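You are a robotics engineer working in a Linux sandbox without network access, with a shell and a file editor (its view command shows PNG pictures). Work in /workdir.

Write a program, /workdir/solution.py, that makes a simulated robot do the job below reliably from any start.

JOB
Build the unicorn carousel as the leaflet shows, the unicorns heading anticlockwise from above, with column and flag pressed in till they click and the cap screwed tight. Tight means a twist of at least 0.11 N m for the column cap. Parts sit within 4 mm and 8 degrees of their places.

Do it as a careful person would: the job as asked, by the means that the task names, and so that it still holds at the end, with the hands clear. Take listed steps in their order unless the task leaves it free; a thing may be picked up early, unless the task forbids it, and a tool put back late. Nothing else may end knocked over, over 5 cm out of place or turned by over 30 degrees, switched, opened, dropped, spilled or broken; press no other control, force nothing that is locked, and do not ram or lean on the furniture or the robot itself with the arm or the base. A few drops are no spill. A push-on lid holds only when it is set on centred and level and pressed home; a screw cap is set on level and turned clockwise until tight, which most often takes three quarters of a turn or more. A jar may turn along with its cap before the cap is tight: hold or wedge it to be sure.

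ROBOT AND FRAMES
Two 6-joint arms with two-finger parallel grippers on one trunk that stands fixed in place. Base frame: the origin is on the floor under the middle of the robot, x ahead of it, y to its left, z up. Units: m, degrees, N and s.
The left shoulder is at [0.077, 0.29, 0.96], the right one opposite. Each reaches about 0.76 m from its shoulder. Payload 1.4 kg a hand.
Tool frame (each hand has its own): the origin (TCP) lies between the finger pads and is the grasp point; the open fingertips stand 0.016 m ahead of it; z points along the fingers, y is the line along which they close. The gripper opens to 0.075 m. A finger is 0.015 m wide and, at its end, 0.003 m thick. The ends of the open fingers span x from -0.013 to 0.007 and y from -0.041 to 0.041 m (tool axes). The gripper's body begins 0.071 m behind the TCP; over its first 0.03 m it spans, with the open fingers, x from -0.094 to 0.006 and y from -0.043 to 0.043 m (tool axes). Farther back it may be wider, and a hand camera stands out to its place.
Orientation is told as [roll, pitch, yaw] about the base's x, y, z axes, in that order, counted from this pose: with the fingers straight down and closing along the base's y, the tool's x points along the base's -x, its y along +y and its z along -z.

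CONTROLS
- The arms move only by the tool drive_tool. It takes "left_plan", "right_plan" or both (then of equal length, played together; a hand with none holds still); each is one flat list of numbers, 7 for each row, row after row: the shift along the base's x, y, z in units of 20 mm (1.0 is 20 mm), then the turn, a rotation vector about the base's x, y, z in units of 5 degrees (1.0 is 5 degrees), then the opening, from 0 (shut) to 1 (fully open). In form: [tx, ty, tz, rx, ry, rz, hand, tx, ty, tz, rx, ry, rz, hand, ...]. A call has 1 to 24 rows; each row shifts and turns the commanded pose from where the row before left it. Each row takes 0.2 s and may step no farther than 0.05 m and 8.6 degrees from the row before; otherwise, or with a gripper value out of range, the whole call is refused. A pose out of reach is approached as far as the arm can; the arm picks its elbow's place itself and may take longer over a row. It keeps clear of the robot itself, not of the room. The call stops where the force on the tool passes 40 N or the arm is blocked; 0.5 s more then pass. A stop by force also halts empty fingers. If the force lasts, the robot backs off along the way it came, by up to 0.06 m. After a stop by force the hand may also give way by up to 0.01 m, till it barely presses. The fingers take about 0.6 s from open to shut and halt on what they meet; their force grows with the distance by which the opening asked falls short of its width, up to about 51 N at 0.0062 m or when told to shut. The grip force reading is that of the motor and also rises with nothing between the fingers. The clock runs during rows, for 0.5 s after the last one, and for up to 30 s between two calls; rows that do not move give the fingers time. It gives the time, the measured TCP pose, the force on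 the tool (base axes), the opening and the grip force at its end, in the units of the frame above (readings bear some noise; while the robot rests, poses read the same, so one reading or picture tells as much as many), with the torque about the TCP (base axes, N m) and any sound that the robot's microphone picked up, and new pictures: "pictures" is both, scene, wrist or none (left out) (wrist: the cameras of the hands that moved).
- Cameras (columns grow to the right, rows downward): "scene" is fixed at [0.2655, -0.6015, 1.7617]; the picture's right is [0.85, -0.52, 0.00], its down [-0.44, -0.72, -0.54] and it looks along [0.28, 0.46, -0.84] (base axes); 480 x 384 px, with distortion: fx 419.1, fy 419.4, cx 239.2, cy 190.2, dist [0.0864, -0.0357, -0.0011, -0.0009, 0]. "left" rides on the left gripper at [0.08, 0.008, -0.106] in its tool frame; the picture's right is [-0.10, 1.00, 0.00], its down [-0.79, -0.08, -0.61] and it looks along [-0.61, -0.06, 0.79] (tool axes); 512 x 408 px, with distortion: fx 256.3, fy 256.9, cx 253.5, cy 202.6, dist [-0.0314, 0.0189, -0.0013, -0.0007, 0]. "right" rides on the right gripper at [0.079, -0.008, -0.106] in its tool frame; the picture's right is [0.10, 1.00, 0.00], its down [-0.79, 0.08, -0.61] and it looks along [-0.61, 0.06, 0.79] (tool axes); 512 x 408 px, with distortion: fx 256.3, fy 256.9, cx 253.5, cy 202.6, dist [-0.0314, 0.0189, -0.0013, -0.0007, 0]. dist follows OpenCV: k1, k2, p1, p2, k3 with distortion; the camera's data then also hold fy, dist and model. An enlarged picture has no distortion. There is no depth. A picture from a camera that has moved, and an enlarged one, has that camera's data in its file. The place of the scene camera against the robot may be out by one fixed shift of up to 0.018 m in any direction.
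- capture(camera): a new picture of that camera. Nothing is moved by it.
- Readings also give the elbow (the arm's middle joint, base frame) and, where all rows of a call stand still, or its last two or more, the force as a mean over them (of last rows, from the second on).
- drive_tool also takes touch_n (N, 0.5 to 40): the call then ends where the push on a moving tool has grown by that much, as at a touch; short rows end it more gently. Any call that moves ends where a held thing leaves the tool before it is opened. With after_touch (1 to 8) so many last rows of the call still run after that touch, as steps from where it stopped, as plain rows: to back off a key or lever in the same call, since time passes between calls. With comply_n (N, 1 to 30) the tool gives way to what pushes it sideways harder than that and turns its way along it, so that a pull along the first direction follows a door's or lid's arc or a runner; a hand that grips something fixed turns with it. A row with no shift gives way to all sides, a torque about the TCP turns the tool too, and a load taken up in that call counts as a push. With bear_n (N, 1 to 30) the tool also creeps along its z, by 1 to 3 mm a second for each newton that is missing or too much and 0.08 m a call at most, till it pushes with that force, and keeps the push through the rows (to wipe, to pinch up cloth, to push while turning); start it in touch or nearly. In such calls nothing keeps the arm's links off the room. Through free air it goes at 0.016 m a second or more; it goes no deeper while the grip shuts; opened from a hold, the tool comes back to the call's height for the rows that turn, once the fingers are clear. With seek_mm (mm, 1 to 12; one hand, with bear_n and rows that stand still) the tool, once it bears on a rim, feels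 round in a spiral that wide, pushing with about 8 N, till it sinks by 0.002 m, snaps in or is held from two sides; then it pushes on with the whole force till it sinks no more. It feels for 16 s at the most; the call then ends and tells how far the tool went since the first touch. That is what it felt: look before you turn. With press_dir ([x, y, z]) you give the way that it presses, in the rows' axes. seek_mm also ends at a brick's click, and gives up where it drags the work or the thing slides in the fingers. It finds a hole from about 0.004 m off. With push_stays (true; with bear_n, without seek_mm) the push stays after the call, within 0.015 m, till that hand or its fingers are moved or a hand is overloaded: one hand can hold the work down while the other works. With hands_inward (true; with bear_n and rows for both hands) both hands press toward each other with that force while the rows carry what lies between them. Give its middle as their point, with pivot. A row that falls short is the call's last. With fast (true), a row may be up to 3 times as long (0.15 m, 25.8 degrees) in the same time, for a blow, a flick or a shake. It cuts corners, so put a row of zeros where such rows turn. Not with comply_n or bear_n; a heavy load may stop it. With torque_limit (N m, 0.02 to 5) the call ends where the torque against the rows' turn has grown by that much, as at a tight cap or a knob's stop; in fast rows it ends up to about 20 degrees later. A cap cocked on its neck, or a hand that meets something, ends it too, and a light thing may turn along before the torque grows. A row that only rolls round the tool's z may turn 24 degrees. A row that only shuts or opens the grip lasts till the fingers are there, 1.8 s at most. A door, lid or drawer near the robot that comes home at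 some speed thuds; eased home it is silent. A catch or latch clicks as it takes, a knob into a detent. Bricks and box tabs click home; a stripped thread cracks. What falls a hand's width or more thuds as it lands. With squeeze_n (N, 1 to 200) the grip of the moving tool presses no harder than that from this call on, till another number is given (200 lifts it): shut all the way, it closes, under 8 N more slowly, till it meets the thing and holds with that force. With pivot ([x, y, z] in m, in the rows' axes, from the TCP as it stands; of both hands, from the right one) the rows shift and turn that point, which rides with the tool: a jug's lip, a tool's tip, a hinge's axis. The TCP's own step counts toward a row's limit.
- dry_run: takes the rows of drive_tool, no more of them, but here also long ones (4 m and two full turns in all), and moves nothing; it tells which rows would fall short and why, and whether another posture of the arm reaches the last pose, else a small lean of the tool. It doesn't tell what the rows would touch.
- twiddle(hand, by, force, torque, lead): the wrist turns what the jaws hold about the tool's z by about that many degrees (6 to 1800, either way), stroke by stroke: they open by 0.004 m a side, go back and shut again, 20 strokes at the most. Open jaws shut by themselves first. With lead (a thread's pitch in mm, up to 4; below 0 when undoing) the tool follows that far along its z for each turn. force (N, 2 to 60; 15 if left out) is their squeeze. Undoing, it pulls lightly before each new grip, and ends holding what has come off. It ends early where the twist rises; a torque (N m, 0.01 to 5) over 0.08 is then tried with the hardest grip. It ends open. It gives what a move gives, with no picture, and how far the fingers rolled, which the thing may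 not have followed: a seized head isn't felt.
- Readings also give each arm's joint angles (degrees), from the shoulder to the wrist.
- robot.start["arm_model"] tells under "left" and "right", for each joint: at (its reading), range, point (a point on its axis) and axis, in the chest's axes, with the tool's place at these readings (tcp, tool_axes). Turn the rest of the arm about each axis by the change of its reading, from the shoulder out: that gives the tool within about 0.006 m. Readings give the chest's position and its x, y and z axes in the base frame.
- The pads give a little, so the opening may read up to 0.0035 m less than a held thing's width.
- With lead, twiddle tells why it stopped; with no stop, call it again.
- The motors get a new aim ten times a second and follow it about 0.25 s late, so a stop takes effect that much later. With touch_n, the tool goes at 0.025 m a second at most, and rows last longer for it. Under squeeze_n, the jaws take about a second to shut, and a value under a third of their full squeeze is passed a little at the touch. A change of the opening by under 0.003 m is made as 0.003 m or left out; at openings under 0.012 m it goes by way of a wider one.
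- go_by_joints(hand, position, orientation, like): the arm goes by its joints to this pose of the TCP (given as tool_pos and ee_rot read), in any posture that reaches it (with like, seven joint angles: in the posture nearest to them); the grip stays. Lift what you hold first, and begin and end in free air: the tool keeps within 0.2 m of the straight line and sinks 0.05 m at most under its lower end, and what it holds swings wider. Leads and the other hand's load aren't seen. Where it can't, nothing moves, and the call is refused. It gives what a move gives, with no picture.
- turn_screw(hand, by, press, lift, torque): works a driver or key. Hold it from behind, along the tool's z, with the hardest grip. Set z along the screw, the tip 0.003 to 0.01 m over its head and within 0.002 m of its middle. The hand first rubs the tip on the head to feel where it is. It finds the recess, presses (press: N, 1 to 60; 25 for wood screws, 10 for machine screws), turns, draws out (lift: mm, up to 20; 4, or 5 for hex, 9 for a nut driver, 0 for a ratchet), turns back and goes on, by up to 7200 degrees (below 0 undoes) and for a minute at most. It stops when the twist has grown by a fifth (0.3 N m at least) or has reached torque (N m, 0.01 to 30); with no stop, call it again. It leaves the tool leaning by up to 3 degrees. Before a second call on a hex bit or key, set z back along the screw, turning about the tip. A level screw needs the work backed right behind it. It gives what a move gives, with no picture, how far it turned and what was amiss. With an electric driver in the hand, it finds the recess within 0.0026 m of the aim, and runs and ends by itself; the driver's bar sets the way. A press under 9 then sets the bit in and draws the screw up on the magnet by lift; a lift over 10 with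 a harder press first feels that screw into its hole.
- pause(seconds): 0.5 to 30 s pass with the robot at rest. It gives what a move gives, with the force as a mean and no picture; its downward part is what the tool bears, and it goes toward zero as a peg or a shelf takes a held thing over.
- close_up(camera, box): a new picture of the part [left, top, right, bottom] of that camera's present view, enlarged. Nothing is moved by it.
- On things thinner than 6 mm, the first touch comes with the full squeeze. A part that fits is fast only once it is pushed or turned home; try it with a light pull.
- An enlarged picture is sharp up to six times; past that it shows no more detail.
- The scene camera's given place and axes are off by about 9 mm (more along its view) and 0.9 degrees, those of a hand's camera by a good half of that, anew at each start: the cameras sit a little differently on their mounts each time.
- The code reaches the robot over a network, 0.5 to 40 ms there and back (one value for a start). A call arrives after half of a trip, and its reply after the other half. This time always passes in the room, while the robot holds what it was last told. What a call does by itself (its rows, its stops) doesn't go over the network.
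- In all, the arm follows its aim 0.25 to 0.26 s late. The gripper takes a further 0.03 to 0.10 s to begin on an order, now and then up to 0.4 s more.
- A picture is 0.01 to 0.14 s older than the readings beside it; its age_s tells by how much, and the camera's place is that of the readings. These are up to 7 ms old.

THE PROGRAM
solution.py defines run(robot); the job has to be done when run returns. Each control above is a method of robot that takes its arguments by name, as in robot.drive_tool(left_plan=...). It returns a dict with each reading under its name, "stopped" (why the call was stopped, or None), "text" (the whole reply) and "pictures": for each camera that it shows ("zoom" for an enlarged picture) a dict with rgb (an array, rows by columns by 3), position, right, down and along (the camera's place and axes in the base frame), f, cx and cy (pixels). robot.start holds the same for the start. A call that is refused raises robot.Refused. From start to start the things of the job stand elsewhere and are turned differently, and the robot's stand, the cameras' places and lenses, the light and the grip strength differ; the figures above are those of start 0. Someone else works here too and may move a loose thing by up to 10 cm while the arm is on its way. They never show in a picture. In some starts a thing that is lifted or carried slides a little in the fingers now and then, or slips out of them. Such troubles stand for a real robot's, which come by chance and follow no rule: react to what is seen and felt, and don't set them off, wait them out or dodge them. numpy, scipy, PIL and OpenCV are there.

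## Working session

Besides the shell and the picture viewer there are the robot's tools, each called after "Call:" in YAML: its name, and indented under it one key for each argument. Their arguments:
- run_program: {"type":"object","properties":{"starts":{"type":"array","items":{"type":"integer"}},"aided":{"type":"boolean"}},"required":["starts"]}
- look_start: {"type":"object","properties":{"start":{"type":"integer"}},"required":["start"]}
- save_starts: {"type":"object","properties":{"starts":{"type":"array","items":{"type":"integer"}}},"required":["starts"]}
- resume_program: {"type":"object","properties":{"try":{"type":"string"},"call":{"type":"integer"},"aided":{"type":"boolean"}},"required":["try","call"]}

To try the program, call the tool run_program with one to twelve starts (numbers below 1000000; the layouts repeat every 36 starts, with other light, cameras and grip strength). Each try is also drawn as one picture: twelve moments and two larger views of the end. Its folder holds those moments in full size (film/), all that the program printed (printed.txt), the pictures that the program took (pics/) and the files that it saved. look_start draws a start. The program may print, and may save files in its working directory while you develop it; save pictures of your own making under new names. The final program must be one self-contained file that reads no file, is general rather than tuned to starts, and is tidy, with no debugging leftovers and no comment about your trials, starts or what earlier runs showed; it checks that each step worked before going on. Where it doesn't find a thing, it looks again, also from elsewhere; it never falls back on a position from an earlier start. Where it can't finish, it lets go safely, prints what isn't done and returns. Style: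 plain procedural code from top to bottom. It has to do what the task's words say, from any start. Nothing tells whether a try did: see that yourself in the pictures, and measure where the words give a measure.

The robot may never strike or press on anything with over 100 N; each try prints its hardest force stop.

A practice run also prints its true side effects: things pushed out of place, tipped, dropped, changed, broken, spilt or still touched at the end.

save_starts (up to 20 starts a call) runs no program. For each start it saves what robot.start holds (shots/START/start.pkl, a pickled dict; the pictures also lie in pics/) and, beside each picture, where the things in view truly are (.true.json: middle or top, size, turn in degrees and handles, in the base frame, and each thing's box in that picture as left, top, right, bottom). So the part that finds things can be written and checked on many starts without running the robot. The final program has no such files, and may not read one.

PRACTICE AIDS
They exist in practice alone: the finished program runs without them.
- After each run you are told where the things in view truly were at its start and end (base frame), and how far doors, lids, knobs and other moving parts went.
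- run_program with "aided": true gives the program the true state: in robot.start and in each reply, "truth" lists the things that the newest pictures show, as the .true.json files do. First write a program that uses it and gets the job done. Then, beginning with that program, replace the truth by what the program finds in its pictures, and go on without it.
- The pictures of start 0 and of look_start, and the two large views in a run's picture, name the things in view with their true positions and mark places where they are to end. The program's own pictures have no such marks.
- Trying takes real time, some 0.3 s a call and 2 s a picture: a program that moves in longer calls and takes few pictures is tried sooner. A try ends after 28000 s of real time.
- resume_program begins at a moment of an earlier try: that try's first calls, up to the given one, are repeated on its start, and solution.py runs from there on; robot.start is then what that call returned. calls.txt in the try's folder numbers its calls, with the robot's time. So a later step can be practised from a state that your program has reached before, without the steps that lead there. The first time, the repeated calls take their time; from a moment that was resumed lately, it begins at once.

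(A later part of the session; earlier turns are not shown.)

```bash
cd /workdir && cat src/45_parts.py src/50_room.py src/10_poses.py
```

```text
HOLES = [(56, 0), (0, 56), (-56, 0), (0, -56)]
RACK_HOLES = [(-61, y) for y in (-75, -25, 25, 75)]
UNICORN_PEGS = [(-95, y) for y in (-50, 0, 50, 100)]
BOARD = 8.5
COAT = np.r_[lattice((-16, -5, 6, 17), (-3, 3), (18, 29)), [(-23, 0, 4), (22, 0, 4), (27, 0, 42)]]
HAIR = [(-26, 0, 25), (-28, 0, 18), (9, 0, 44), (12, 0, 50)]
SLAB = plank((-140, -135, 0), (140, 135, BOARD))


def straw_shape(length, colour):
    return joined(
        lathe([(3.3, 1), (4.4, 0), (5.9, 0), (5.9, length), (4.4, length), (3.3, length - 1),
               (3.3, 1, 0)]),
        rod(6, 0, length), balls((0, 0, 6), (0, 0, length - 6), 6.5),
        painted(colour, *[circle(4, z, 4) for z in np.linspace(2, length - 2, 4)]), rests=(0, 90))


def unicorn_shape(*paints):
    blocks = [[(-21, 13.5), (21, 13.5), (21, 32), (-21, 32)],
              [(-27, 0), (-22.3, 0), (-11, 16.5), (-22.9, 20)],
              [(20.1, 0), (25.4, 0), (20.3, 21), (10.7, 16)],
              [(10.3, 31), (22.4, 31), (22.3, 44), (20.5, 50.5), (12.6, 51.3)],
              [(18.5, 41.4), (30.1, 37.4), (32.6, 40.9), (20.7, 50.6)]]
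    return joined(
        prism([(-27, 0), (-22.3, 0), (-13, 13.5), (12.2, 13.5), (20.1, 0), (25.4, 0), (20.3, 21),
               (22.4, 31), (22.3, 40.1), (30.1, 37.4), (32.6, 40.9), (20.7, 50.6), (12.6, 51.3),
               (10.3, 32), (-21, 32), (-21, 21), (-22.9, 20)], 5.85, parts=["lines"]),
        *[prism(corners, 5.85, parts=["blocks"]) for corners in blocks],
        prism([(6.4, 31.8), (9.5, 32), (16.1, 51.1), (13.5, 54.3), (7.1, 45.3)], 2.5),
        prism([(-30.8, 14.2), (-26.9, 12.6), (-21.1, 23.1), (-21.1, 31.3), (-28, 28.5)], 2.8),
        lathe([(4, 32, 0), (3.2, 32)], hides=False),
        box((-31, -6, 0), (25, 6, 32)), box((6, -6, 32), (33, 6, 60)),
        balls((-25, 0, 23), (16, 0, 23), 8), balls((-22, 0, 6), (-22, 0, 6), 7),
        balls((21, 0, 6), (21, 0, 6), 7), balls((15, 0, 40), (25, 0, 48), 9),
        *paints, rests=(0, 90, -90))


SHAPES = {
    "base": joined(
        lathe([(0, 0), (62, 0), (62, 17.6), (58, 21.7), (3.9, 21.7), (3.9, 44.6), (2.7, 46),
               (0, 46)]),
        rod(62, 0, 22), rod(4, 22, 46), painted("purple", circle(58, 4), circle(55, 20)),
        rests=[0], level=True),
    "disc": joined(
        lathe([(4.2, 1.4), (5.6, 0), (24.7, 0), (24.7, 10), (5.6, 10), (4.2, 8.6), (4.2, 1.4, 0)]),
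        rod(25, 0, 10), hoop(20, 5, 5.5), painted("white", circle(22, 10), circle(13, 10, 6)),
        surround=circle(40, 0), rests=[0]),
    "deck": joined(
        lathe([(4.3, 0, 0), (75, 0), (75, 15), (25.5, 15), (25.5, 31), (23.45, 31), (22.25, 29.8),
               (22.25, 15, 0), (4.3, 15), (4.3, 0, 0)]),
        *[lathe([(4, 15, 0), (3.1, 15)], hole, hides=False) for hole in HOLES],
        rod(75, 0, 15), rod(25.5, 15, 31), hoop(67.5, 7.5, 8), hoop(40, 7.5, 8),
        painted("teal", circle(72, 3), circle(72, 13)), rests=[0]),
    "hole": joined(lathe([(4, 15, 0), (3.1, 15)], hides=False), rod(4, 3, 15)),
    "column": joined(
        lathe([(0, 0), (21, 0, 0), (22.1, 3.9), (22.1, 108.8), (17.7, 121, 0), (13.5, 128, 0),
               (16.7, 129.6), (12.9, 130, 0), (12.9, 159), (0, 159)]),
        rod(22.2, 0, 115), rod(18, 115, 131), rod(13.5, 131, 159),
        balls((0, 0, 22), (0, 0, 105), 23), hoop(17, 5, 5), balls((0, 0, 130), (0, 0, 146), 15),
        painted("pink", *[circle(19, z, 8) for z in (7, 40, 73, 106)]),
        rests=(0, 90), yaws=(0, 180)),
    "pole": joined(
        lathe([(0, 0), (2, 0), (3, 1, 0), (3, 123), (2, 124), (0, 124)]), rod(3, 0, 124),
        balls((0, 0, 3), (0, 0, 121), 3.5),
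        *[painted(colour, lattice([0], [0], range(2, 124, 12))) for colour in ("brass", "gold")],
        rests=[90]),
    "short straw": straw_shape(19.4, "orange"),
    "long straw": straw_shape(40, "blue"),
    "purple unicorn": unicorn_shape(painted("purple", COAT)),
    "white unicorn": unicorn_shape(painted("pink", HAIR), painted("white", COAT)),
    "fallen unicorn": unicorn_shape(),
    "canopy": joined(
        lathe([(80, 0), (80, 17.7), (23.5, 44), (16.3, 45.8), (16.3, 56), (13.8, 56), (13.8, 40, 0)]),
        rod(80, 0, 22), rod(68, 22, 28), rod(55, 28, 34), rod(42, 34, 40), rod(29, 40, 45),
        rod(16.3, 45, 56), hoop(72, 9, 9), hoop(45, 24, 9),
        painted("pink", circle(76, 15, 15), circle(50, 30, 9)), rests=(0, 180)),
    "cap": joined(
        lathe([(13.5, 0), (16.1, 0), (16.1, 12.1, 0), (15.3, 12.9), (5.95, 12.9), (5.95, 22.8),
               (3.9, 22.8), (2.57, 21.5), (2.57, 10, 0)]),
        rod(16.1, 0, 13), rod(6, 13, 23), hoop(10, 6.5, 6.5), balls((0, 0, 17), (0, 0, 17), 7),
        painted("red", circle(14, 2, 8), circle(14, 11, 8), circle(4, 21, 4)),
        rests=(0, 90, 150), yaws=(0, 180)),
    "crown": joined(
        lathe([(17, 1.2), (18.2, 0, 0), (19.55, 0), (19.55, 15, 0), (17, 15), (17, 1.2, 0)]),
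        *[prism([(-6.7, 15), (6.7, 15), (0, 24.7)], 1, turn(Z, 45 * DEG * k) @ shift(y=18.3 * MM))
          for k in range(8)],
        rod(19.6, 0, 25), hoop(13, 7, 7), hoop(13, 18, 7),
        painted("brass", circle(18, 3), circle(18, 13)),
        rests=(0, 90, 180), yaws=(0, 11, 22, 34, 180)),
    "flag": joined(
        lathe([(0, 0), (1.4, 0), (2.5, 1, 0), (2.5, 16, 0), (3.9, 16), (6, 18), (6, 28.2),
               (3.9, 30.1), (2.5, 30.1, 0), (2.5, 58), (0, 58)]),
        prism([(2, 38.1), (33.9, 47.2), (2, 56.1)], 0.7),
        rod(2.5, 0, 58), rod(6, 16, 30), box((2, -1, 38), (18, 1, 56)), box((18, -1, 43), (34, 1, 52)),
        balls((0, 0, 3), (0, 0, 55), 3), balls((0, 0, 23), (0, 0, 23), 7),
        balls((8, 0, 47), (29, 0, 47), 4),
        painted("blue", circle(4, 19, 4), circle(4, 27, 4),
                [(6, 0, 42), (6, 0, 52), (12, 0, 47), (19, 0, 47), (26, 0, 47)]),
        painted("wood", lattice([0], [0], (3, 8, 13, 34, 45, 55))), rests=(95, -95)),
    "board": joined(
        SLAB, painted("wood", square(128, BOARD)), surround=square(152, 0),
        rests=[0], yaws=(0, 90), level=True),
    "pole board": joined(
        SLAB, plank((-74, -90, BOARD), (-48, 90, 26.7)),
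        *[rod(3, BOARD, 17, (-111, y)) for _, y in RACK_HOLES], level=True),
    "unicorn board": joined(
        SLAB, plank((-68, -113, BOARD), (-42, -87, 20)),
        *[rod(3, BOARD, 30, peg) for peg in UNICORN_PEGS],
        painted("purple", [(x + along, y, 34) for x, y in UNICORN_PEGS for along in (-15, 0, 15)]),
        level=True),
    "leaflet": joined(
        plank((-210, -1, 0), (210, 1, 305)),
        painted("white", lattice(range(-200, 201, 50), [0], (8, 100, 190, 298))),
        surround=lattice(range(-200, 201, 50), [-15], [-10]), rests=[-30], level=True,
        area=((0.15, -0.2), (0.5, 0.2))),
    "stand": joined(box((-200, -500, 0), (175, 500, 905)), rod(45, 893, 975, (60, 300)),
                    rod(45, 893, 975, (60, -300))),
    "walls": joined(box((-800, -900, -700), (700, -710, 900)), box((-800, 850, -700), (700, 950, 900)),
                    box((240, -900, 420), (700, 900, 900))),
    "carousel": joined(rod(80, 0, 165), rod(22, 165, 225)),
    "unknown": joined(box((160, -900, 700), (1200, 900, 880)), box((680, -330, 700), (1200, 330, 1020))),
}

# How each part is held: its width, the stretch of its axis that the pads may take, the squeeze
# in N and, unless it is round, the directions from which the hand may come.
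HOLDS = {"disc": (49.4, 0, 10, 20), "deck": (51, 16, 31, 40), "column": (44.2, 45, 105, 20),
         "pole": (6, 35, 122, 15), "short straw": (11.8, 0, 19.4, 10), "long straw": (11.8, 0, 40, 10),
         "purple unicorn": (11.7, 14, 32, 10, (0, 180)), "white unicorn": (11.7, 14, 32, 10, (0, 180)),
         "fallen unicorn": (62, 12, 26, 10, (90, 270)), "canopy": (32.6, 46, 56, 1), "cap": (32.2, 0, 12, 6), "crown": (39.1, 0, 15, 4),
         "flag": (12, 18, 28, 30)}
WEIGHTS = {"deck": 2.0, "column": 0.7, "canopy": 0.6}
REVERSIBLE = ("disc", "pole", "short straw", "long straw")
CLICKING = ("column", "flag")
STRAWS, UNICORNS = ("short straw", "long straw"), ("purple unicorn", "white unicorn")
THIN = ("column", "canopy", "cap", "crown")

# How each part goes on its carrier: the heights in the carrier's frame at which it is seated, is
# let go, meets the carrier and is clear of it; the height of the place on the part that meets it;
# and the forces with which it is pushed home, one after another.
Fit = namedtuple("Fit", "seated released meets clear mouth forces")
FITS = {"disc": Fit(21.7, 21.7, 46, 46, 0, (1, 2, 3)),
        "deck": Fit(31.1, 31.1, 46, 46, 0, (2, 4, 6)),
        "column": Fit(18, 18, 33, 34, 0, (19, 21, 24, 27)),
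        "pole": Fit(3, 3, 15, 15, 0, (0.8, 1.2)),
        "short straw": Fit(12, 80, 124, 124, 0, ()),
        "long straw": Fit(12, 80, 124, 124, 0, ()),
        "purple unicorn": Fit(17.9, 85.5, 110.5, 124, 13.5, ()),
        "white unicorn": Fit(38.5, 85.5, 110.5, 124, 13.5, ()),
        "canopy": Fit(91.3, 119, 119, 159, 40, ()),
        "cap": Fit(155.5, 155.5, 159, 159, 0, (0, 0.5, 1)),
        "crown": Fit(135.2, 140, 162.9, 173, 0, (0.5, 1, 2)),
        "flag": Fit(13, 13, 22.8, 22.8, 0, (8, 12, 16, 20, 25))}

ANCHORS = ("base", "deck", "column", "canopy", "cap")
# By how many mm and degrees parts may stand off their seats.
LOOSENESS = {"deck": ((0.3, 0.3, 0.6), (1.2, 1.2, 3)), "pole": (0.4, (0.5, 0.5, 0.1)),
             "canopy": (0.5, 0.7), "cap": ((0.3, 0.3, 1.5), 0.5),
             "purple unicorn": (0.4, (2, 2, 5)), "white unicorn": (0.4, (2, 2, 5))}
# ------------------------------------------------------------------------------------ clearance

FAR = 0.04
FINGER = joined(*[balls((front, half, z), (back, half, z), radius) for z, front, back, half, radius
                  in [(13.5, 4.5, -4.5, 1.5, 2.5), (8, 4, -10, 2, 3), (1, 3, -17, 2.5, 4),
                      (-8, 2, -26, 3.5, 5), (-19, 1, -37, 5.5, 6.5), (-31, -1, -49, 8, 9),
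                      (-45, -3, -64, 10, 11), (-60, -4, -84, 12, 13)]],
                balls((3, 9, -26), (3, 22, -63), 5.5))["balls"]
PALM = joined(balls((-4, -28, -76), (-4, 28, -76), 11),
              *[balls((-2, y, -76), (-86, y, -76), 9) for y in (-36, 36)],
              *[balls((-14, y, -86), (-76, y, -84), 17) for y in (-28, 0, 28)],
              balls((-44, 0, -110), (-44, 0, -180), 31), balls((-5, 0, -113), (60, 0, -115), 10),
              balls((87, 0, -115), (87, 0, -115), 24))["balls"]
IN_VIEW = 2 * len(FINGER) + 33
LINK_BALLS = [(3, joined(balls((0, 0, 0), (0, 0, 0), 42), balls((-70, 0, 74), (-50, 0, 74), 38))),
              (2, joined(balls((-60, 0, 60), (-60, 0, 220), 38))),
              (1, joined(balls((0, 0, 135), (0, 0, 264), 48)))]
ARM_SOLIDS = [(6, joined(box((-96, -62, -98), (8, 62, -30)), box((-50, -48, -30), (8, 48, 17)),
                         rod(31, -200, -95, (-44, 0)), box((-20, -8, -122), (70, 8, -106)),
                         rod(24, -135, -95, (87, 0)))),
              (3, joined(box((-100, -35, -38), (38, 35, 108)))),
              (2, joined(box((-95, -36, -40), (30, 36, 80)), rod(36, 60, 245, (-60, 0)))),
              (1, joined(rod(45, -40, 300)))]


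def hand_balls(opening):
    """Spheres (x, y, z, radius) that fill the hand; the camera's come last."""
    sides = np.repeat([1, -1, 0], [len(FINGER), len(FINGER), len(PALM)])[:, None] * [0, 0.5, 0, 0]
    return np.r_[FINGER, FINGER * [1, -1, 1, 1], PALM] + np.multiply.outer(opening, sides)


def arm_balls(arm, joints, opening):
    frames = link_frames(arm["root"], joints)
    groups = [(6, hand_balls(opening))] + [(link, shape["balls"]) for link, shape in LINK_BALLS]
    return np.concatenate([moved_balls(frames[..., link, :, :], rows) for link, rows in groups], -2)


def moved_balls(pose, rows):
    centres = carry(pose, rows[..., :3])
    return np.concatenate([centres, np.broadcast_to(rows[..., 3:], centres.shape[:-1] + (1,))], -1)


def arm_things(arm, joints=None):
    """The arm as obstacles for the other one."""
    frames = link_frames(arm["root"], posture(arm) if joints is None else joints)
    return [{"shape": shape, "pose": frames[link], "berth": 0.02} for link, shape in ARM_SOLIDS]


def gaps(spheres, obstacles, floor=TABLE):
    """The least distance, up to FAR, from each set of spheres to the table and the obstacles."""
    flat = spheres.reshape(-1, 4)
    order = np.argsort(flat[:, 2] - flat[:, 3])
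    centres, radii = flat[order, :3], flat[order, 3]
    lows = centres[:, 2] - radii
    least = np.minimum(lows - floor, FAR)
    for thing in obstacles:
        pose, shape, berth = thing["pose"], thing["shape"], thing.get("berth", 0)
        middle, span = middle_of(thing), shape["radius"] + berth + FAR
        count = np.searchsorted(lows, middle[2] + span)
        apart = centres[:count] - middle
        near = np.flatnonzero(np.einsum("ij,ij->i", apart, apart) < (span + radii[:count]) ** 2)
        if not len(near):
            continue
        local = (centres[near] - pose[:3, 3]) @ pose[:3, :3]
        for solid in shape["solids"]:
            x, y, z = (abs(local - solid[:3]) - solid[3:6]).T
            side = (np.hypot(np.maximum(x, 0), np.maximum(y, 0))
                    + np.minimum(np.maximum(x, y), 0) - solid[6])
            distance = (np.hypot(np.maximum(side, 0), np.maximum(z, 0))
                        + np.minimum(np.maximum(side, z), 0))
            least[near] = np.minimum(least[near], distance - radii[near] - berth)
    result = np.empty(len(flat))
    result[order] = least
    return result.reshape(spheres.shape[:-1]).min(-1)


def own_gap(arm, joints):
    """The distance from the hand's body to the same arm's upper arm."""
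    frames = link_frames(arm["root"], joints)
    x, y, z = np.moveaxis(carry(inv(frames[:, 1]) @ frames[:, 6], PALM[:, :3]), -1, 0)
    return (np.sqrt(x * x + y * y + (z - np.clip(z, 0, 0.264)) ** 2) - PALM[:, 3]).min(-1) - 0.05


def room(arm, joints, obstacles=None):
    """The clearance of the arm, and of what it holds, at these postures."""
    if obstacles is None:
        obstacles = all_but(arm["held"]) + arm_things(other(arm))
    spheres = arm_balls(arm, joints, arm["width"])
    if arm["held"]:
        load = moved_balls(tool_pose(arm["root"], joints) @ arm["grip"],
                           arm["held"]["shape"]["balls"])
        spheres = np.concatenate([spheres, load], -2)
    return np.minimum(gaps(spheres, obstacles), own_gap(arm, joints))


def free_way(arm, start, end):
    """Whether the straight way between two postures is clear; near tight ends less room will do."""
    distance = 0.45 * abs(end - start).max()
    part = np.linspace(0, 1, int(distance / 0.012) + 2)
    rooms = room(arm, start + part[:, None] * (end - start))
    needed = np.minimum(rooms[0] + 0.12 * distance * part, rooms[-1] + 0.12 * distance * (1 - part))
    return bool((rooms > np.minimum(needed - 2 * MM, 0.022)).all())


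def escape(arm, joints):
    """Small steps that lead from a posture in a tight spot out into the open, upward if in doubt."""
    path, gap = [joints], room(arm, joints[None])[0]
    for _ in range(25):
        if gap > 0.027:
            break
        tool = tool_pose(arm["root"], path[-1])
        size = np.clip(gap, 5 * MM, 0.015) * np.repeat([1, 2], 3)
        steps = RANDOM.normal(0, 1, (120, 6))
        steps[:60, 3:] = 0
        steps = unit(steps) * size
        options = solve_joints(arm["root"], np.array([nudged(tool, step) for step in steps]))
        rooms, good = np.full(len(options), -1.0), leeway(options) > min(leeway(path[-1]), 0)
        rooms[good] = room(arm, options[good])
        gains = (rooms - gap + 0.3 * steps[:, 2]) * (rooms > min(gap, 0.012))
        if gains.max() > 0:
            path, gap = path + [options[gains.argmax()]], rooms[gains.argmax()]
    return path


def join_up(arm, start, goal):
    """A clear path between two postures in the open, or None: paths grow from both ends."""
    if free_way(arm, start, goal):
        return [start, goal]
    grown = [[start]], [[goal]]
    for number, spread in enumerate(np.repeat([10, 20, 35, 20, 45, 20, 45], 2) * DEG):
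        own, far = grown[number % 2], grown[1 - number % 2]
        tips, aims = [np.array([path[-1] for path in paths]) for paths in (own, far)]
        stops = RANDOM.choice(tips, 120)
        rise = shift(*RANDOM.uniform((-0.08, -0.05, 0), (0.03, 0.05, 0.16), (30, 3)).T)
        stops[:30] = solve_joints(arm["root"], rise @ tool_pose(arm["root"], stops[:30]))
        stops[30:] += (RANDOM.uniform(0, 0.7, (90, 1)) * (RANDOM.choice(aims, 90) - stops[30:])
                       + RANDOM.normal(0, spread, (90, 6)))
        stops = stops[leeway(stops) > 0]
        stops = stops[room(arm, stops) > 0.028]
        for stop in sorted(stops, key=lambda stop: norm(stop - start) + norm(stop - goal))[:24]:
            path = own[norm(tips - stop, axis=1).argmin()]
            if free_way(arm, path[-1], stop):
                own.append(path + [stop])
                for i in norm(aims - stop, axis=1).argsort()[:2]:
                    if free_way(arm, stop, aims[i]):
                        return (own[-1] + far[i][::-1])[::1 - 2 * (number % 2)]
    return None


def find_way(arm, goal):
    """A clear path to a posture, or None."""
    away, back = escape(arm, posture(arm)), escape(arm, goal)
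    between = join_up(arm, away[-1], back[-1])
    if between is None:
        return None
    path = away[:-1] + between + back[::-1][1:]
    for i in range(len(path) - 2, 0, -1):
        if free_way(arm, path[i - 1], path[i + 1]):
            del path[i]
    return path[1:]


def travel(arm, goal):
    path = find_way(arm, goal)
    if path is None:
        raise Trouble(f"no clear way for the {arm['side']} arm")
    follow(arm, path)
"""Build the unicorn carousel with two soft arms and their hand cameras.

The arms are first calibrated on the carousel's base. Every part is found by its colour and then
located by fitting its outline. Grasps and paths are sampled and checked against a model of the
table. While one hand brings a part to its place the other one watches, so that each fit is
aimed from two views. Poses are 4 x 4 matrices in the base frame; the tables of shapes are in mm.
"""
import itertools
import re
from collections import namedtuple

import cv2
import numpy as np
from numpy.linalg import inv, norm
from scipy.optimize import least_squares
from scipy.spatial.transform import Rotation

MM = 0.001
DEG = np.pi / 180
TABLE = 0.74
UP = np.array([0.0, 0.0, 1.0])
X, Y, Z = 0, 1, 2
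RANDOM = np.random.default_rng(0)
WORLD = {"robot": None, "arms": [], "things": [], "built": [], "clicked": False,
         "middle": np.array([0.48, 0.0])}


class Trouble(Exception):
    """A step did not work out; it may be tried again."""


class Stopped(Trouble):
    """The robot ended a move early."""


# ---------------------------------------------------------------------------------------- poses

def shift(x=0.0, y=0.0, z=0.0):
    """Translations; like the other pose functions it takes arrays, too."""
    offset = np.stack(np.broadcast_arrays(x, y, z), -1)
    pose = np.tile(np.eye(4), offset.shape[:-1] + (1, 1))
    pose[..., :3, 3] = offset
    return pose


def turn(axis, angle):
    pose = shift(np.zeros_like(angle))
    i, j = (axis + 1) % 3, (axis + 2) % 3
    pose[..., i, i] = pose[..., j, j] = np.cos(angle)
    pose[..., j, i] = np.sin(angle)
    pose[..., i, j] = -np.sin(angle)
    return pose


def twist(vector):
    """The pose for a translation and a rotation vector."""
    pose = shift(*vector[:3])
    pose[:3, :3] = Rotation.from_rotvec(vector[3:]).as_matrix()
    return pose


def difference(pose, origin):
    """Translation and rotation vector from origin to pose, in the base frame's axes."""
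    spin = pose[..., :3, :3] @ np.swapaxes(origin[..., :3, :3], -1, -2)
    return np.concatenate([pose[..., :3, 3] - origin[..., :3, 3],
                           Rotation.from_matrix(spin).as_rotvec()], -1)


def nudged(pose, step):
    """The pose moved by a step as difference() tells it."""
    moved = twist(step) @ pose
    moved[:3, 3] = pose[:3, 3] + step[:3]
    return moved


def carry(pose, points):
    return np.asarray(points) @ np.swapaxes(pose[..., :3, :3], -1, -2) + (
        pose[..., :3, 3] if np.ndim(points) == 1 else pose[..., None, :3, 3])


def unit(vectors):
    return vectors / (norm(vectors, axis=-1, keepdims=True) + 1e-12)


def standing(point, axis=UP, front=(1.0, 0.01, 0.02)):
    """The pose at point with its z along axis and its x as near to front as can be."""
    axis = unit(np.asarray(axis, float))
    side = unit(np.cross(axis, front))
    pose = shift(*point)
    pose[:3, :3] = np.c_[np.cross(side, axis), side, axis]
    return pose


def bearing(vector):
    return np.arctan2(vector[..., 1], vector[..., 0])


def wrapped(angle, period=2 * np.pi):
    return (angle + period / 2) % period - period / 2


def lean(pose, axis=UP):
    return np.arccos(np.clip(pose[..., :3, 2] @ axis, -1, 1))


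def hand_pose(heading, tilt):
    """Fingers down, then tipped forward along the heading; the camera is on the near side."""
    return turn(Z, heading) @ turn(Y, np.pi - tilt)
```

```bash
cd /workdir && cat src/60_vision.py src/40_shapes.py && cat dev/ed.py && cat lg
```

```text
# ------------------------------------------------------------------------------ fitting outlines

SLIDE = 110


def snap(arm, centre=None, radius=1.0):
    """An undistorted picture from the hand's camera, enlarged round a point if one is given."""
    camera, lens, size = tool_now(arm) @ arm["mount"], arm["lens"], arm["size"]
    local = 0.4 * UP if centre is None else carry(inv(camera), centre)
    span = 2 * max(radius, 0.07) * lens["f"] * norm(local) / local[2] ** 2
    half = size / 2 * np.clip(span / size[1], 1 / 6, 1)
    middle = np.clip(local[:2] / local[2] * lens["f"] + [lens["cx"], lens["cy"]], half, size - half)
    corners = np.r_[middle - half, middle + half].tolist()
    told = WORLD["robot"].close_up(camera=arm["side"], box=corners)["pictures"]["zoom"]
    own = moved_balls(tool_now(arm), hand_balls(arm["width"])[:IN_VIEW])
    picture = {"rgb": told["rgb"], "f": told["f"], "centre": np.array([told["cx"], told["cy"]]),
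               "pose": camera, "arm": arm, "scale": told["f"] / norm(local),
               "smooth": cv2.GaussianBlur(told["rgb"].astype(np.float32), (0, 0), 0.8),
               "hands": np.r_[own, arm_balls(other(arm), posture(other(arm)), other(arm)["width"])],
               "loads": [one["held"] for one in WORLD["arms"] if one["held"]]}
    snapped(picture, told)  #D
    return picture


def pixels(picture, points):
    local = carry(inv(picture["pose"]), points)
    return local[..., :2] / np.maximum(local[..., 2:], MM) * picture["f"] + picture["centre"]


def rays(picture, spots):
    flat = (np.asarray(spots, float) - picture["centre"]) / picture["f"]
    return unit(np.insert(flat, 2, 1, axis=-1)) @ picture["pose"][:3, :3].T


def on_level(picture, spots, height):
    """Where the rays through these pixels meet a level plane."""
    eye, along = picture["pose"][:3, 3], rays(picture, spots)
    return eye + along * (height - eye[2]) / np.minimum(along[..., 2:], -0.01)


def hidden_by_shape(shape, points, eye):
    """Which points, in the shape's frame, it hides from the eye."""
    way, hidden = eye - points, np.zeros(len(points), bool)
    with np.errstate(all="ignore"):
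        for cx, cy, r0, z0, r1, z1 in shape["faces"]:
            x, y = points[:, 0] - cx, points[:, 1] - cy
            if abs(z1 - z0) < 1e-6:
                t = (z0 - points[:, 2]) / way[:, 2]
                r = np.hypot(x + t * way[:, 0], y + t * way[:, 1])
                hidden |= (t > 0) & (t < 1) & ((r - r0) * (r - r1) < 0)
                continue
            slope = (r1 - r0) / (z1 - z0)
            r, growth = r0 + slope * (points[:, 2] - z0), slope * way[:, 2]
            a = way[:, 0] ** 2 + way[:, 1] ** 2 - growth ** 2
            b = x * way[:, 0] + y * way[:, 1] - r * growth
            root = np.sqrt(b * b - a * (x * x + y * y - r * r))
            for t in ((-b - root) / a, (-b + root) / a):
                z = points[:, 2] + t * way[:, 2]
                hidden |= (t > 0) & (t < 1) & ((z - z0) * (z - z1) < 0)
        for planes in shape["blocks"]:
            rate = way @ planes[:, :3].T + 1e-12
            t = (planes[:, 3] - 0.2 * MM - points @ planes[:, :3].T) / rate
            hidden |= np.where(rate < 0, t, 0).max(1) < np.where(rate > 0, t, 1).min(1)
    return hidden


def hidden_by_balls(spheres, points, eye):
    way, centres = points - eye, spheres[:, :3] - eye
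    length, dots = np.sum(way ** 2, axis=-1)[..., None], way @ centres.T
    t = np.clip(dots / length, 0, 1)
    return (np.sum(centres ** 2, axis=1) - 2 * t * dots + t * t * length
            < spheres[:, 3] ** 2).any(-1)


def hidden_by_solids(things, points, eyes):
    """A rough test for many eyes at once; gives a row for each eye."""
    hidden = np.zeros((len(eyes), len(points)), bool)
    for thing in things:
        back = inv(thing["pose"])
        origins = carry(back, eyes)[:, None]
        way = carry(back, points) - origins + 1e-9
        for solid in thing["shape"]["solids"]:
            start, half = origins - solid[:3], solid[3:6] + solid[6] * np.array([1, 1, 0])
            low, high = (-half - start) / way, (half - start) / way
            enter = np.minimum(low, high).max(-1).clip(0)
            leave = np.maximum(low, high).min(-1).clip(None, 0.98)
            hit = enter < leave
            if solid[6]:
                t = -np.sum(start[..., :2] * way[..., :2], -1) / np.sum(way[..., :2] ** 2, -1)
                nearest = start + np.clip(t, enter, leave)[..., None] * way
                hit &= norm(nearest[..., :2], axis=-1) < solid[6]
            hidden |= hit
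    return hidden


def hidden_by_things(things, points, eye):
    hidden = np.zeros(len(points), bool)
    for thing in things:
        bound = np.r_[middle_of(thing), thing["shape"]["radius"]][None]
        near = hidden_by_balls(bound, points, eye) & ~hidden
        if near.any():
            back = inv(thing["pose"] @ thing.get("squash", np.eye(4)))
            hidden[near] = hidden_by_shape(thing["shape"], carry(back, points[near]),
                                           carry(back, eye))
    return hidden


def outline(shape, eye, gap):
    """Points and tangents of the edges that the shape shows to the eye, in its own frame."""
    rows = []
    for cx, cy, r, z, out, up in shape["rims"]:
        count = int(np.clip(2 * np.pi * r / gap, 12, 120))
        c, s = [f(np.arange(count) * 2 * np.pi / count) for f in (np.cos, np.sin)]
        rows.append(np.c_[cx + r * c, cy + r * s, z + 0 * c, -s, c, 0 * c,
                          out * c, out * s, up + 0 * c])
    lines = [np.r_[ends, 0, 0, 0] for ends in shape["lines"]]
    for cx, cy, r0, z0, r1, z1 in shape["faces"]:
        if z1 - z0 > 2 * MM:
            slope = (r1 - r0) / (z1 - z0)
            cosine = (r0 + slope * (eye[2] - z0)) / (np.hypot(eye[0] - cx, eye[1] - cy) + 1e-9)
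            for sign in (1, -1) if abs(cosine) < 0.95 else ():
                angle = bearing(eye - [cx, cy, 0]) + sign * np.arccos(cosine)
                c, s = np.cos(angle), np.sin(angle)
                lines.append(np.array([cx + r0 * c, cy + r0 * s, z0,
                                       cx + r1 * c, cy + r1 * s, z1, c, s, -slope]))
    for row in lines:
        way = row[3:6] - row[:3]
        count = int(np.clip(norm(way) / gap, 1, 60))
        points = row[:3] + way * (np.arange(count)[:, None] + 0.5) / count
        rows.append(np.c_[points, np.tile(np.r_[unit(way), row[6:]], (count, 1))])
    rows = np.concatenate(rows)
    rows = rows[~hidden_by_shape(shape, rows[:, :3] + 0.25 * MM * rows[:, 6:], eye)]
    return rows[:, :3], rows[:, 3:6]


def projected(picture, thing):
    """The points of a thing's outline: in its frame, in the picture, and their normals there."""
    squash, eye = thing.get("squash", np.eye(4)), picture["pose"][:3, 3]
    pose = thing["pose"] @ squash
    gap = 5 * norm(middle_of(thing) - eye) / picture["f"]
    local, tangents = outline(thing["shape"], carry(inv(pose), eye), gap)
    spots = pixels(picture, carry(pose, local))
    along = unit(pixels(picture, carry(pose, local + 1e-4 * tangents)) - spots)
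    return carry(squash, local), spots, along @ [[0, 1], [-1, 0]]


def drawn(picture, thing):
    """Like projected(), but only what nothing else hides.

    A standing pole is also left out close to a held part, whose edges would be taken for its tip.
    """
    local, spots, normals = projected(picture, thing)
    points, eye = carry(thing["pose"], local), picture["pose"][:3, 3]
    keep = (spots > 4).all(1) & (spots < np.array(picture["rgb"].shape[1::-1]) - 5).all(1)
    keep &= ~hidden_by_balls(picture["hands"], points, eye)
    for load in picture["loads"] if thing["kind"] == "pole" and thing["placed"] else ():
        veil = moved_balls(load["pose"], load["shape"]["balls"] + [0, 0, 0, 3.5 * MM])
        keep &= ~hidden_by_balls(veil, points, eye)
    others = [one for one in all_but(thing, thing.get("original")) if one.get("sure")]
    keep[keep] = ~hidden_by_things(others, points[keep] + 0.3 * MM * unit(eye - points[keep]), eye)
    return local[keep], spots[keep], normals[keep]


def sample(image, spots):
    return cv2.remap(image, *spots.astype(np.float32).transpose(2, 0, 1), cv2.INTER_LINEAR,
                     borderMode=cv2.BORDER_REPLICATE)


def edge_maps(picture):
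    """How much there is of an edge at each pixel, for twelve directions; with a margin of SLIDE."""
    if "edges" not in picture:
        gx, gy = [cv2.Sobel(picture["smooth"], -1, *way, scale=0.125) for way in ((1, 0), (0, 1))]
        xx, xy, yy = (gx * gx).sum(2), (gx * gy).sum(2), (gy * gy).sum(2)
        maps = []
        for angle in np.arange(12) * np.pi / 12:
            c, s = float(np.cos(angle)), float(np.sin(angle))
            share = (xx * c * c + 2 * xy * c * s + yy * s * s) / (xx + yy + 25)
            maps.append(np.pad(cv2.GaussianBlur(share ** 3, (0, 0), 1.3), SLIDE))
        picture["edges"] = np.array(maps)
    return picture["edges"]


def directions(normals):
    return np.round(bearing(normals) * 12 / np.pi).astype(int) % 12


def best_slide(picture, things, doubt):
    """The shift in pixels that lays the outlines of things, which may be off by doubt, best."""
    scale = picture["f"] / norm(middle_of(things[-1]) - picture["pose"][:3, 3])
    reach = int(np.clip(doubt * scale, 2, SLIDE))
    size, away = 2 * reach + 1, np.linspace(-1, 1, 2 * reach + 1) ** 2
    scores, maps = np.full((size, size), 1e-6, np.float32), edge_maps(picture)
    for thing in things:
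        _, spots, normals = drawn(picture, thing)
        for (x, y), way in zip(np.round(spots).astype(int) + SLIDE - reach, directions(normals)):
            scores += maps[way, y:y + size, x:x + size]
    scores *= 1 - 0.12 * (away + away[:, None])
    return np.array(np.unravel_index(scores.argmax(), scores.shape))[::-1] - reach


def find_edges(picture, thing, reach, slide=0):
    """For each point of the outline, the three strongest edges across it."""
    local, spots, normals = drawn(picture, thing)
    if len(local) < 5:
        return None
    steps = np.arange(-reach - 1, reach + 1.01, 0.5)
    across = (spots + slide)[:, None] + steps[:, None] * normals[:, None]
    along = normals[:, None, ::-1] * [1, -1]
    profile = sum(sample(picture["smooth"], across + k * along) for k in (-1, 0, 1)) / 3
    slope = cv2.GaussianBlur(norm(profile[:, 2:] - profile[:, :-2], axis=2), (5, 1), 1)
    before, here, after = slope[:, :-2], slope[:, 1:-1], slope[:, 2:]
    peaks = np.where((here > before) & (here >= after), here, 0)
    top = np.arange(len(local))[:, None], np.argsort(-peaks, axis=1)[:, :3]
    offsets = steps[2:-2] + 0.25 * (before - after) / np.minimum(before - 2 * here + after, -1e-6)
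    power = peaks[top]
    found = power > np.maximum(2.5, 0.2 * power[:, :1])
    levels = np.where(found, offsets[top], 1e3) + np.sum(normals * (spots + slide), 1)[:, None]
    return {"picture": picture, "thing": thing, "local": local, "normals": normals,
            "levels": levels, "power": power * found, "slide": slide}


def misfit(cue, slide=0):
    """How far each point of the outline lies from its nearest edge, and how strong that is."""
    spots = pixels(cue["picture"], carry(cue["thing"]["pose"], cue["local"])) + slide
    errors = np.sum(cue["normals"] * spots, 1)[:, None] - cue["levels"]
    nearest = np.arange(len(errors)), abs(errors).argmin(1)
    return errors[nearest], cue["power"][nearest]


def near(subject, shifts, turns, pose=None, reference=None):
    """A belief that a thing or camera has a pose, maybe relative to another, within mm and deg."""
    spread = np.r_[np.broadcast_to(shifts, 3) * MM, np.broadcast_to(turns, 3) * DEG]
    return subject, reference, subject["pose"].copy() if pose is None else pose, spread


def improve(cues, beliefs, scale):
    """One Gauss-Newton step on the poses that the beliefs are about; gives the information."""
    free = list({id(belief[0]): belief[0] for belief in beliefs}.values())
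    slots = {id(one): slice(6 * i, 6 * i + 6) for i, one in enumerate(free)}
    rows, errors = [], []

    def add(error, blocks):
        row = np.zeros((len(error), 6 * len(free)))
        for one, block in blocks:
            if id(one) in slots:
                row[:, slots[id(one)]] = block
        rows.append(row)
        errors.append(error)

    for cue in cues:
        picture, thing, normals = cue["picture"], cue["thing"], cue["normals"]
        error, power = misfit(cue, cue["slide"])
        weight = (np.sqrt(np.minimum(power / 12, 1) * min(1, 80 / len(error)))
                  / (1 + (error / scale) ** 2))
        error = error - np.sum(normals * cue["slide"], 1)
        cue["slide"] = 0
        points = carry(thing["pose"], cue["local"])
        local = carry(inv(picture["pose"]), points)
        pull = np.c_[normals, -np.sum(normals * local[:, :2], 1) / local[:, 2]]
        pull = pull * (weight * picture["f"] / local[:, 2])[:, None] @ picture["pose"][:3, :3].T
        add(weight * error, [(one, sign * np.c_[pull, np.cross(points - one["pose"][:3, 3], pull)])
                             for one, sign in ((thing, 1), (picture, -1))])
    for subject, reference, pose, spread in beliefs:
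        expected = pose if reference is None else reference["pose"] @ pose
        own = np.kron(np.eye(2), expected[:3, :3].T) / spread[:, None]
        blocks = [(subject, own)]
        if reference is not None:
            lever = np.eye(6)
            lever[:3, 3:] = np.cross(np.eye(3), expected[:3, 3] - reference["pose"][:3, 3]).T
            blocks.append((reference, -own @ lever))
        add(own @ difference(subject["pose"], expected), blocks)
    matrix = np.concatenate(rows)
    information = matrix.T @ matrix
    step = -np.linalg.solve(information, matrix.T @ np.concatenate(errors))
    for one in free:
        one["pose"] = nudged(one["pose"], step[slots[id(one)]])
    return information


def fit(pictures, searches, beliefs):
    """Lay outlines on the pictures' edges. searches: groups of things and how far off each may be.

    Each thing's "match" then tells, for each picture, the share of its outline that fits.
    """
    things, cues = [thing for group, _ in searches for thing in group], []
    for picture, (group, doubt) in itertools.product(pictures, searches):
        slide = best_slide(picture, group, doubt) if doubt else 0
        cues += [find_edges(picture, thing, 8, slide) for thing in group]
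    for reach, scales in ((0, (5, 5, 4)), (8, (4, 3, 2)), (5, (2, 1.5, 1)), (3, (0.8, 0.8))):
        if reach:
            cues = [find_edges(picture, thing, reach) for picture in pictures for thing in things]
        for scale in scales:
            information = improve([cue for cue in cues if cue], beliefs, scale)
    for i, thing in enumerate(things):
        own = cues[i::len(things)]
        thing["match"] = np.array([np.mean(abs(misfit(cue)[0]) < 1.2) if cue else 0 for cue in own])
        thing["points"] = np.array([len(cue["local"]) if cue else 0 for cue in own])
    fitted(pictures, things, cues)  #D
    return information


def share_of(things, which=slice(None)):
    """The share of these things' outlines that lay on edges in some pictures of the last fit."""
    return (sum(np.sum((thing["match"] * thing["points"])[which]) for thing in things)
            / (sum(np.sum(thing["points"][which]) for thing in things) + 10))
# --------------------------------------------------------------------------------------- shapes

def lathe(profile, at=(0, 0), hides=True):
    """A turned surface. Rows are r, z and, with a 0, that no edge shows there; up the outside."""
    rows = np.array([(*row, 1)[:3] for row in profile], float)
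    points, centres = rows[:, :2] * MM, np.tile(np.array(at) * MM, (len(rows), 1))
    normals = unit(np.diff(points, axis=0)[:, ::-1] * [1, -1])
    outward = unit(np.r_[normals[:1], normals[1:] + normals[:-1], normals[-1:]])
    return {"faces": list(np.c_[centres[1:], points[:-1], points[1:]]) if hides else [],
            "rims": list(np.c_[centres, points, outward][(rows[:, 2] > 0) & (rows[:, 0] > 0)])}


def prism(corners, half, pose=np.eye(4), parts=("lines", "blocks")):
    """A plate with its corners (x, z) anticlockwise; it has edges and, if convex, hides things."""
    flat = np.array(corners, float)
    front, back = [carry(pose, np.insert(flat, 1, y, axis=1) * MM) for y in (-half, half)]
    ahead = np.roll(front, -1, axis=0)
    across = unit(back[0] - front[0])
    normals = np.r_[unit(np.cross(across, ahead - front)), [-across, across]]
    levels = np.sum(normals * np.r_[front, front[:1], back[:1]], axis=1)
    lines = np.r_[np.c_[front, ahead], np.c_[back, np.roll(back, -1, axis=0)], np.c_[front, back]]
    made = {"lines": list(lines), "blocks": [np.c_[normals, levels]]}
    return {part: made[part] for part in parts}


def rod(radius, low, high, at=(0, 0)):
    """A cylinder to keep clear of: middle, half sizes of its core, and radius."""
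    return {"solids": [np.array([*at, (low + high) / 2, 0, 0, (high - low) / 2, radius]) * MM]}


def box(low, high):
    """A box to keep clear of."""
    low, high = np.array(low), np.array(high)
    return {"solids": [np.r_[(low + high) / 2, (high - low) / 2, 0] * MM]}


def plank(low, high):
    """A box that also has an outline."""
    corners = [(low[0], low[2]), (high[0], low[2]), (high[0], high[2]), (low[0], high[2])]
    middle = shift(y=(low[1] + high[1]) / 2 * MM)
    return {**prism(corners, (high[1] - low[1]) / 2, middle), **box(low, high)}


def circle(radius, height, count=12):
    angles = np.arange(count) * 2 * np.pi / count
    return np.c_[radius * np.cos(angles), radius * np.sin(angles), np.full(count, height)]


def square(half, height):
    points = circle(1, 0, 32)
    return points * half / abs(points).max(1, keepdims=True) + [0, 0, height]


def lattice(*axes):
    return np.array(list(itertools.product(*axes)), float)


def balls(start, end, radius):
    """A row of spheres that stands for something that is moved."""
    count = int(np.ceil(norm(np.subtract(end, start)) / (1.4 * radius))) + 1
    return {"balls": list(np.c_[np.linspace(start, end, count), np.full(count, radius)] * MM)}


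def hoop(span, height, radius):
    centres = circle(span, height, int(5 * span / radius) + 1)
    return {"balls": list(np.insert(centres, 3, radius, axis=1) * MM)}


def painted(colour, *points):
    """Points that show this colour from wherever they are seen."""
    return {"paint": [(colour, np.vstack(points) * MM)]}


def corners_of(solid):
    """Points that span a box or a cylinder."""
    if solid[6]:
        return solid[:3] + np.r_[circle(solid[6], -solid[5], 16), circle(solid[6], solid[5], 16)]
    return solid[:3] + solid[3:6] * lattice(*[(-1, 1)] * 3)


def joined(*pieces, **more):
    shape = {key: [row for piece in pieces for row in piece.get(key, [])]
             for key in ("faces", "rims", "lines", "blocks", "solids", "balls", "paint")}
    shape["balls"] = np.reshape(shape["balls"], (-1, 4))
    if shape["solids"]:
        corners = np.vstack([corners_of(solid) for solid in shape["solids"]])
        middle = (corners.min(0) + corners.max(0)) / 2
        shape.update(corners=corners, middle=middle, radius=norm(corners - middle, axis=1).max(),
                     height=corners[:, 2].max())
    return {**shape, **more}


def new_thing(kind, pose):
    thing = {"kind": kind, "shape": SHAPES[kind], "pose": pose, "lean": np.eye(4),
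             "squash": np.eye(4),
             "placed": False, "sure": False}
    WORLD["things"].append(thing)
    return thing


def middle_of(thing):
    return carry(thing["pose"], thing["shape"]["middle"])


def things_of(*kinds):
    return [thing for thing in WORLD["things"] if thing["kind"] in kinds]


def all_but(*things):
    return [thing for thing in WORLD["things"] if not any(thing is one for one in things)]
import re
def sub(path, old, new, count=1):
    s=open(path).read()
    assert old in s, (path, old[:60])
    open(path,'w').write(s.replace(old,new,count))
def func(path, name, new):
    """replace a whole top-level function"""
    s=open(path).read()
    m=re.search(r'^def '+name+r'\(.*?(?=^\S|\Z)', s[:], re.S|re.M) 
    i=s.index('def '+name+'(') if s.startswith('def '+name+'(') else s.index('\ndef '+name+'(')+1
    m=re.search(r'\n\n\n(?=\S)', s[i:])
    j=i+m.start() if m else len(s.rstrip('\n'))
    if new.strip(): s=s[:i]+new.strip('\n')+s[j:]
    else: s=s[:i].rstrip('\n')+s[j:]
    open(path,'w').write(s)
#!/bin/bash
# lg runprefix [grep -v pattern] [width] [first call] [last call]
cd /workdir; d=$(ls -d runs/${1}* | tail -1); awk -F'[[|]' -v a=${4:-0} -v b=${5:-99999} '$2>=a && $2<=b' $d/log.txt | grep -Ev "${2:-^$}" | cut -c1-${3:-200}
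```

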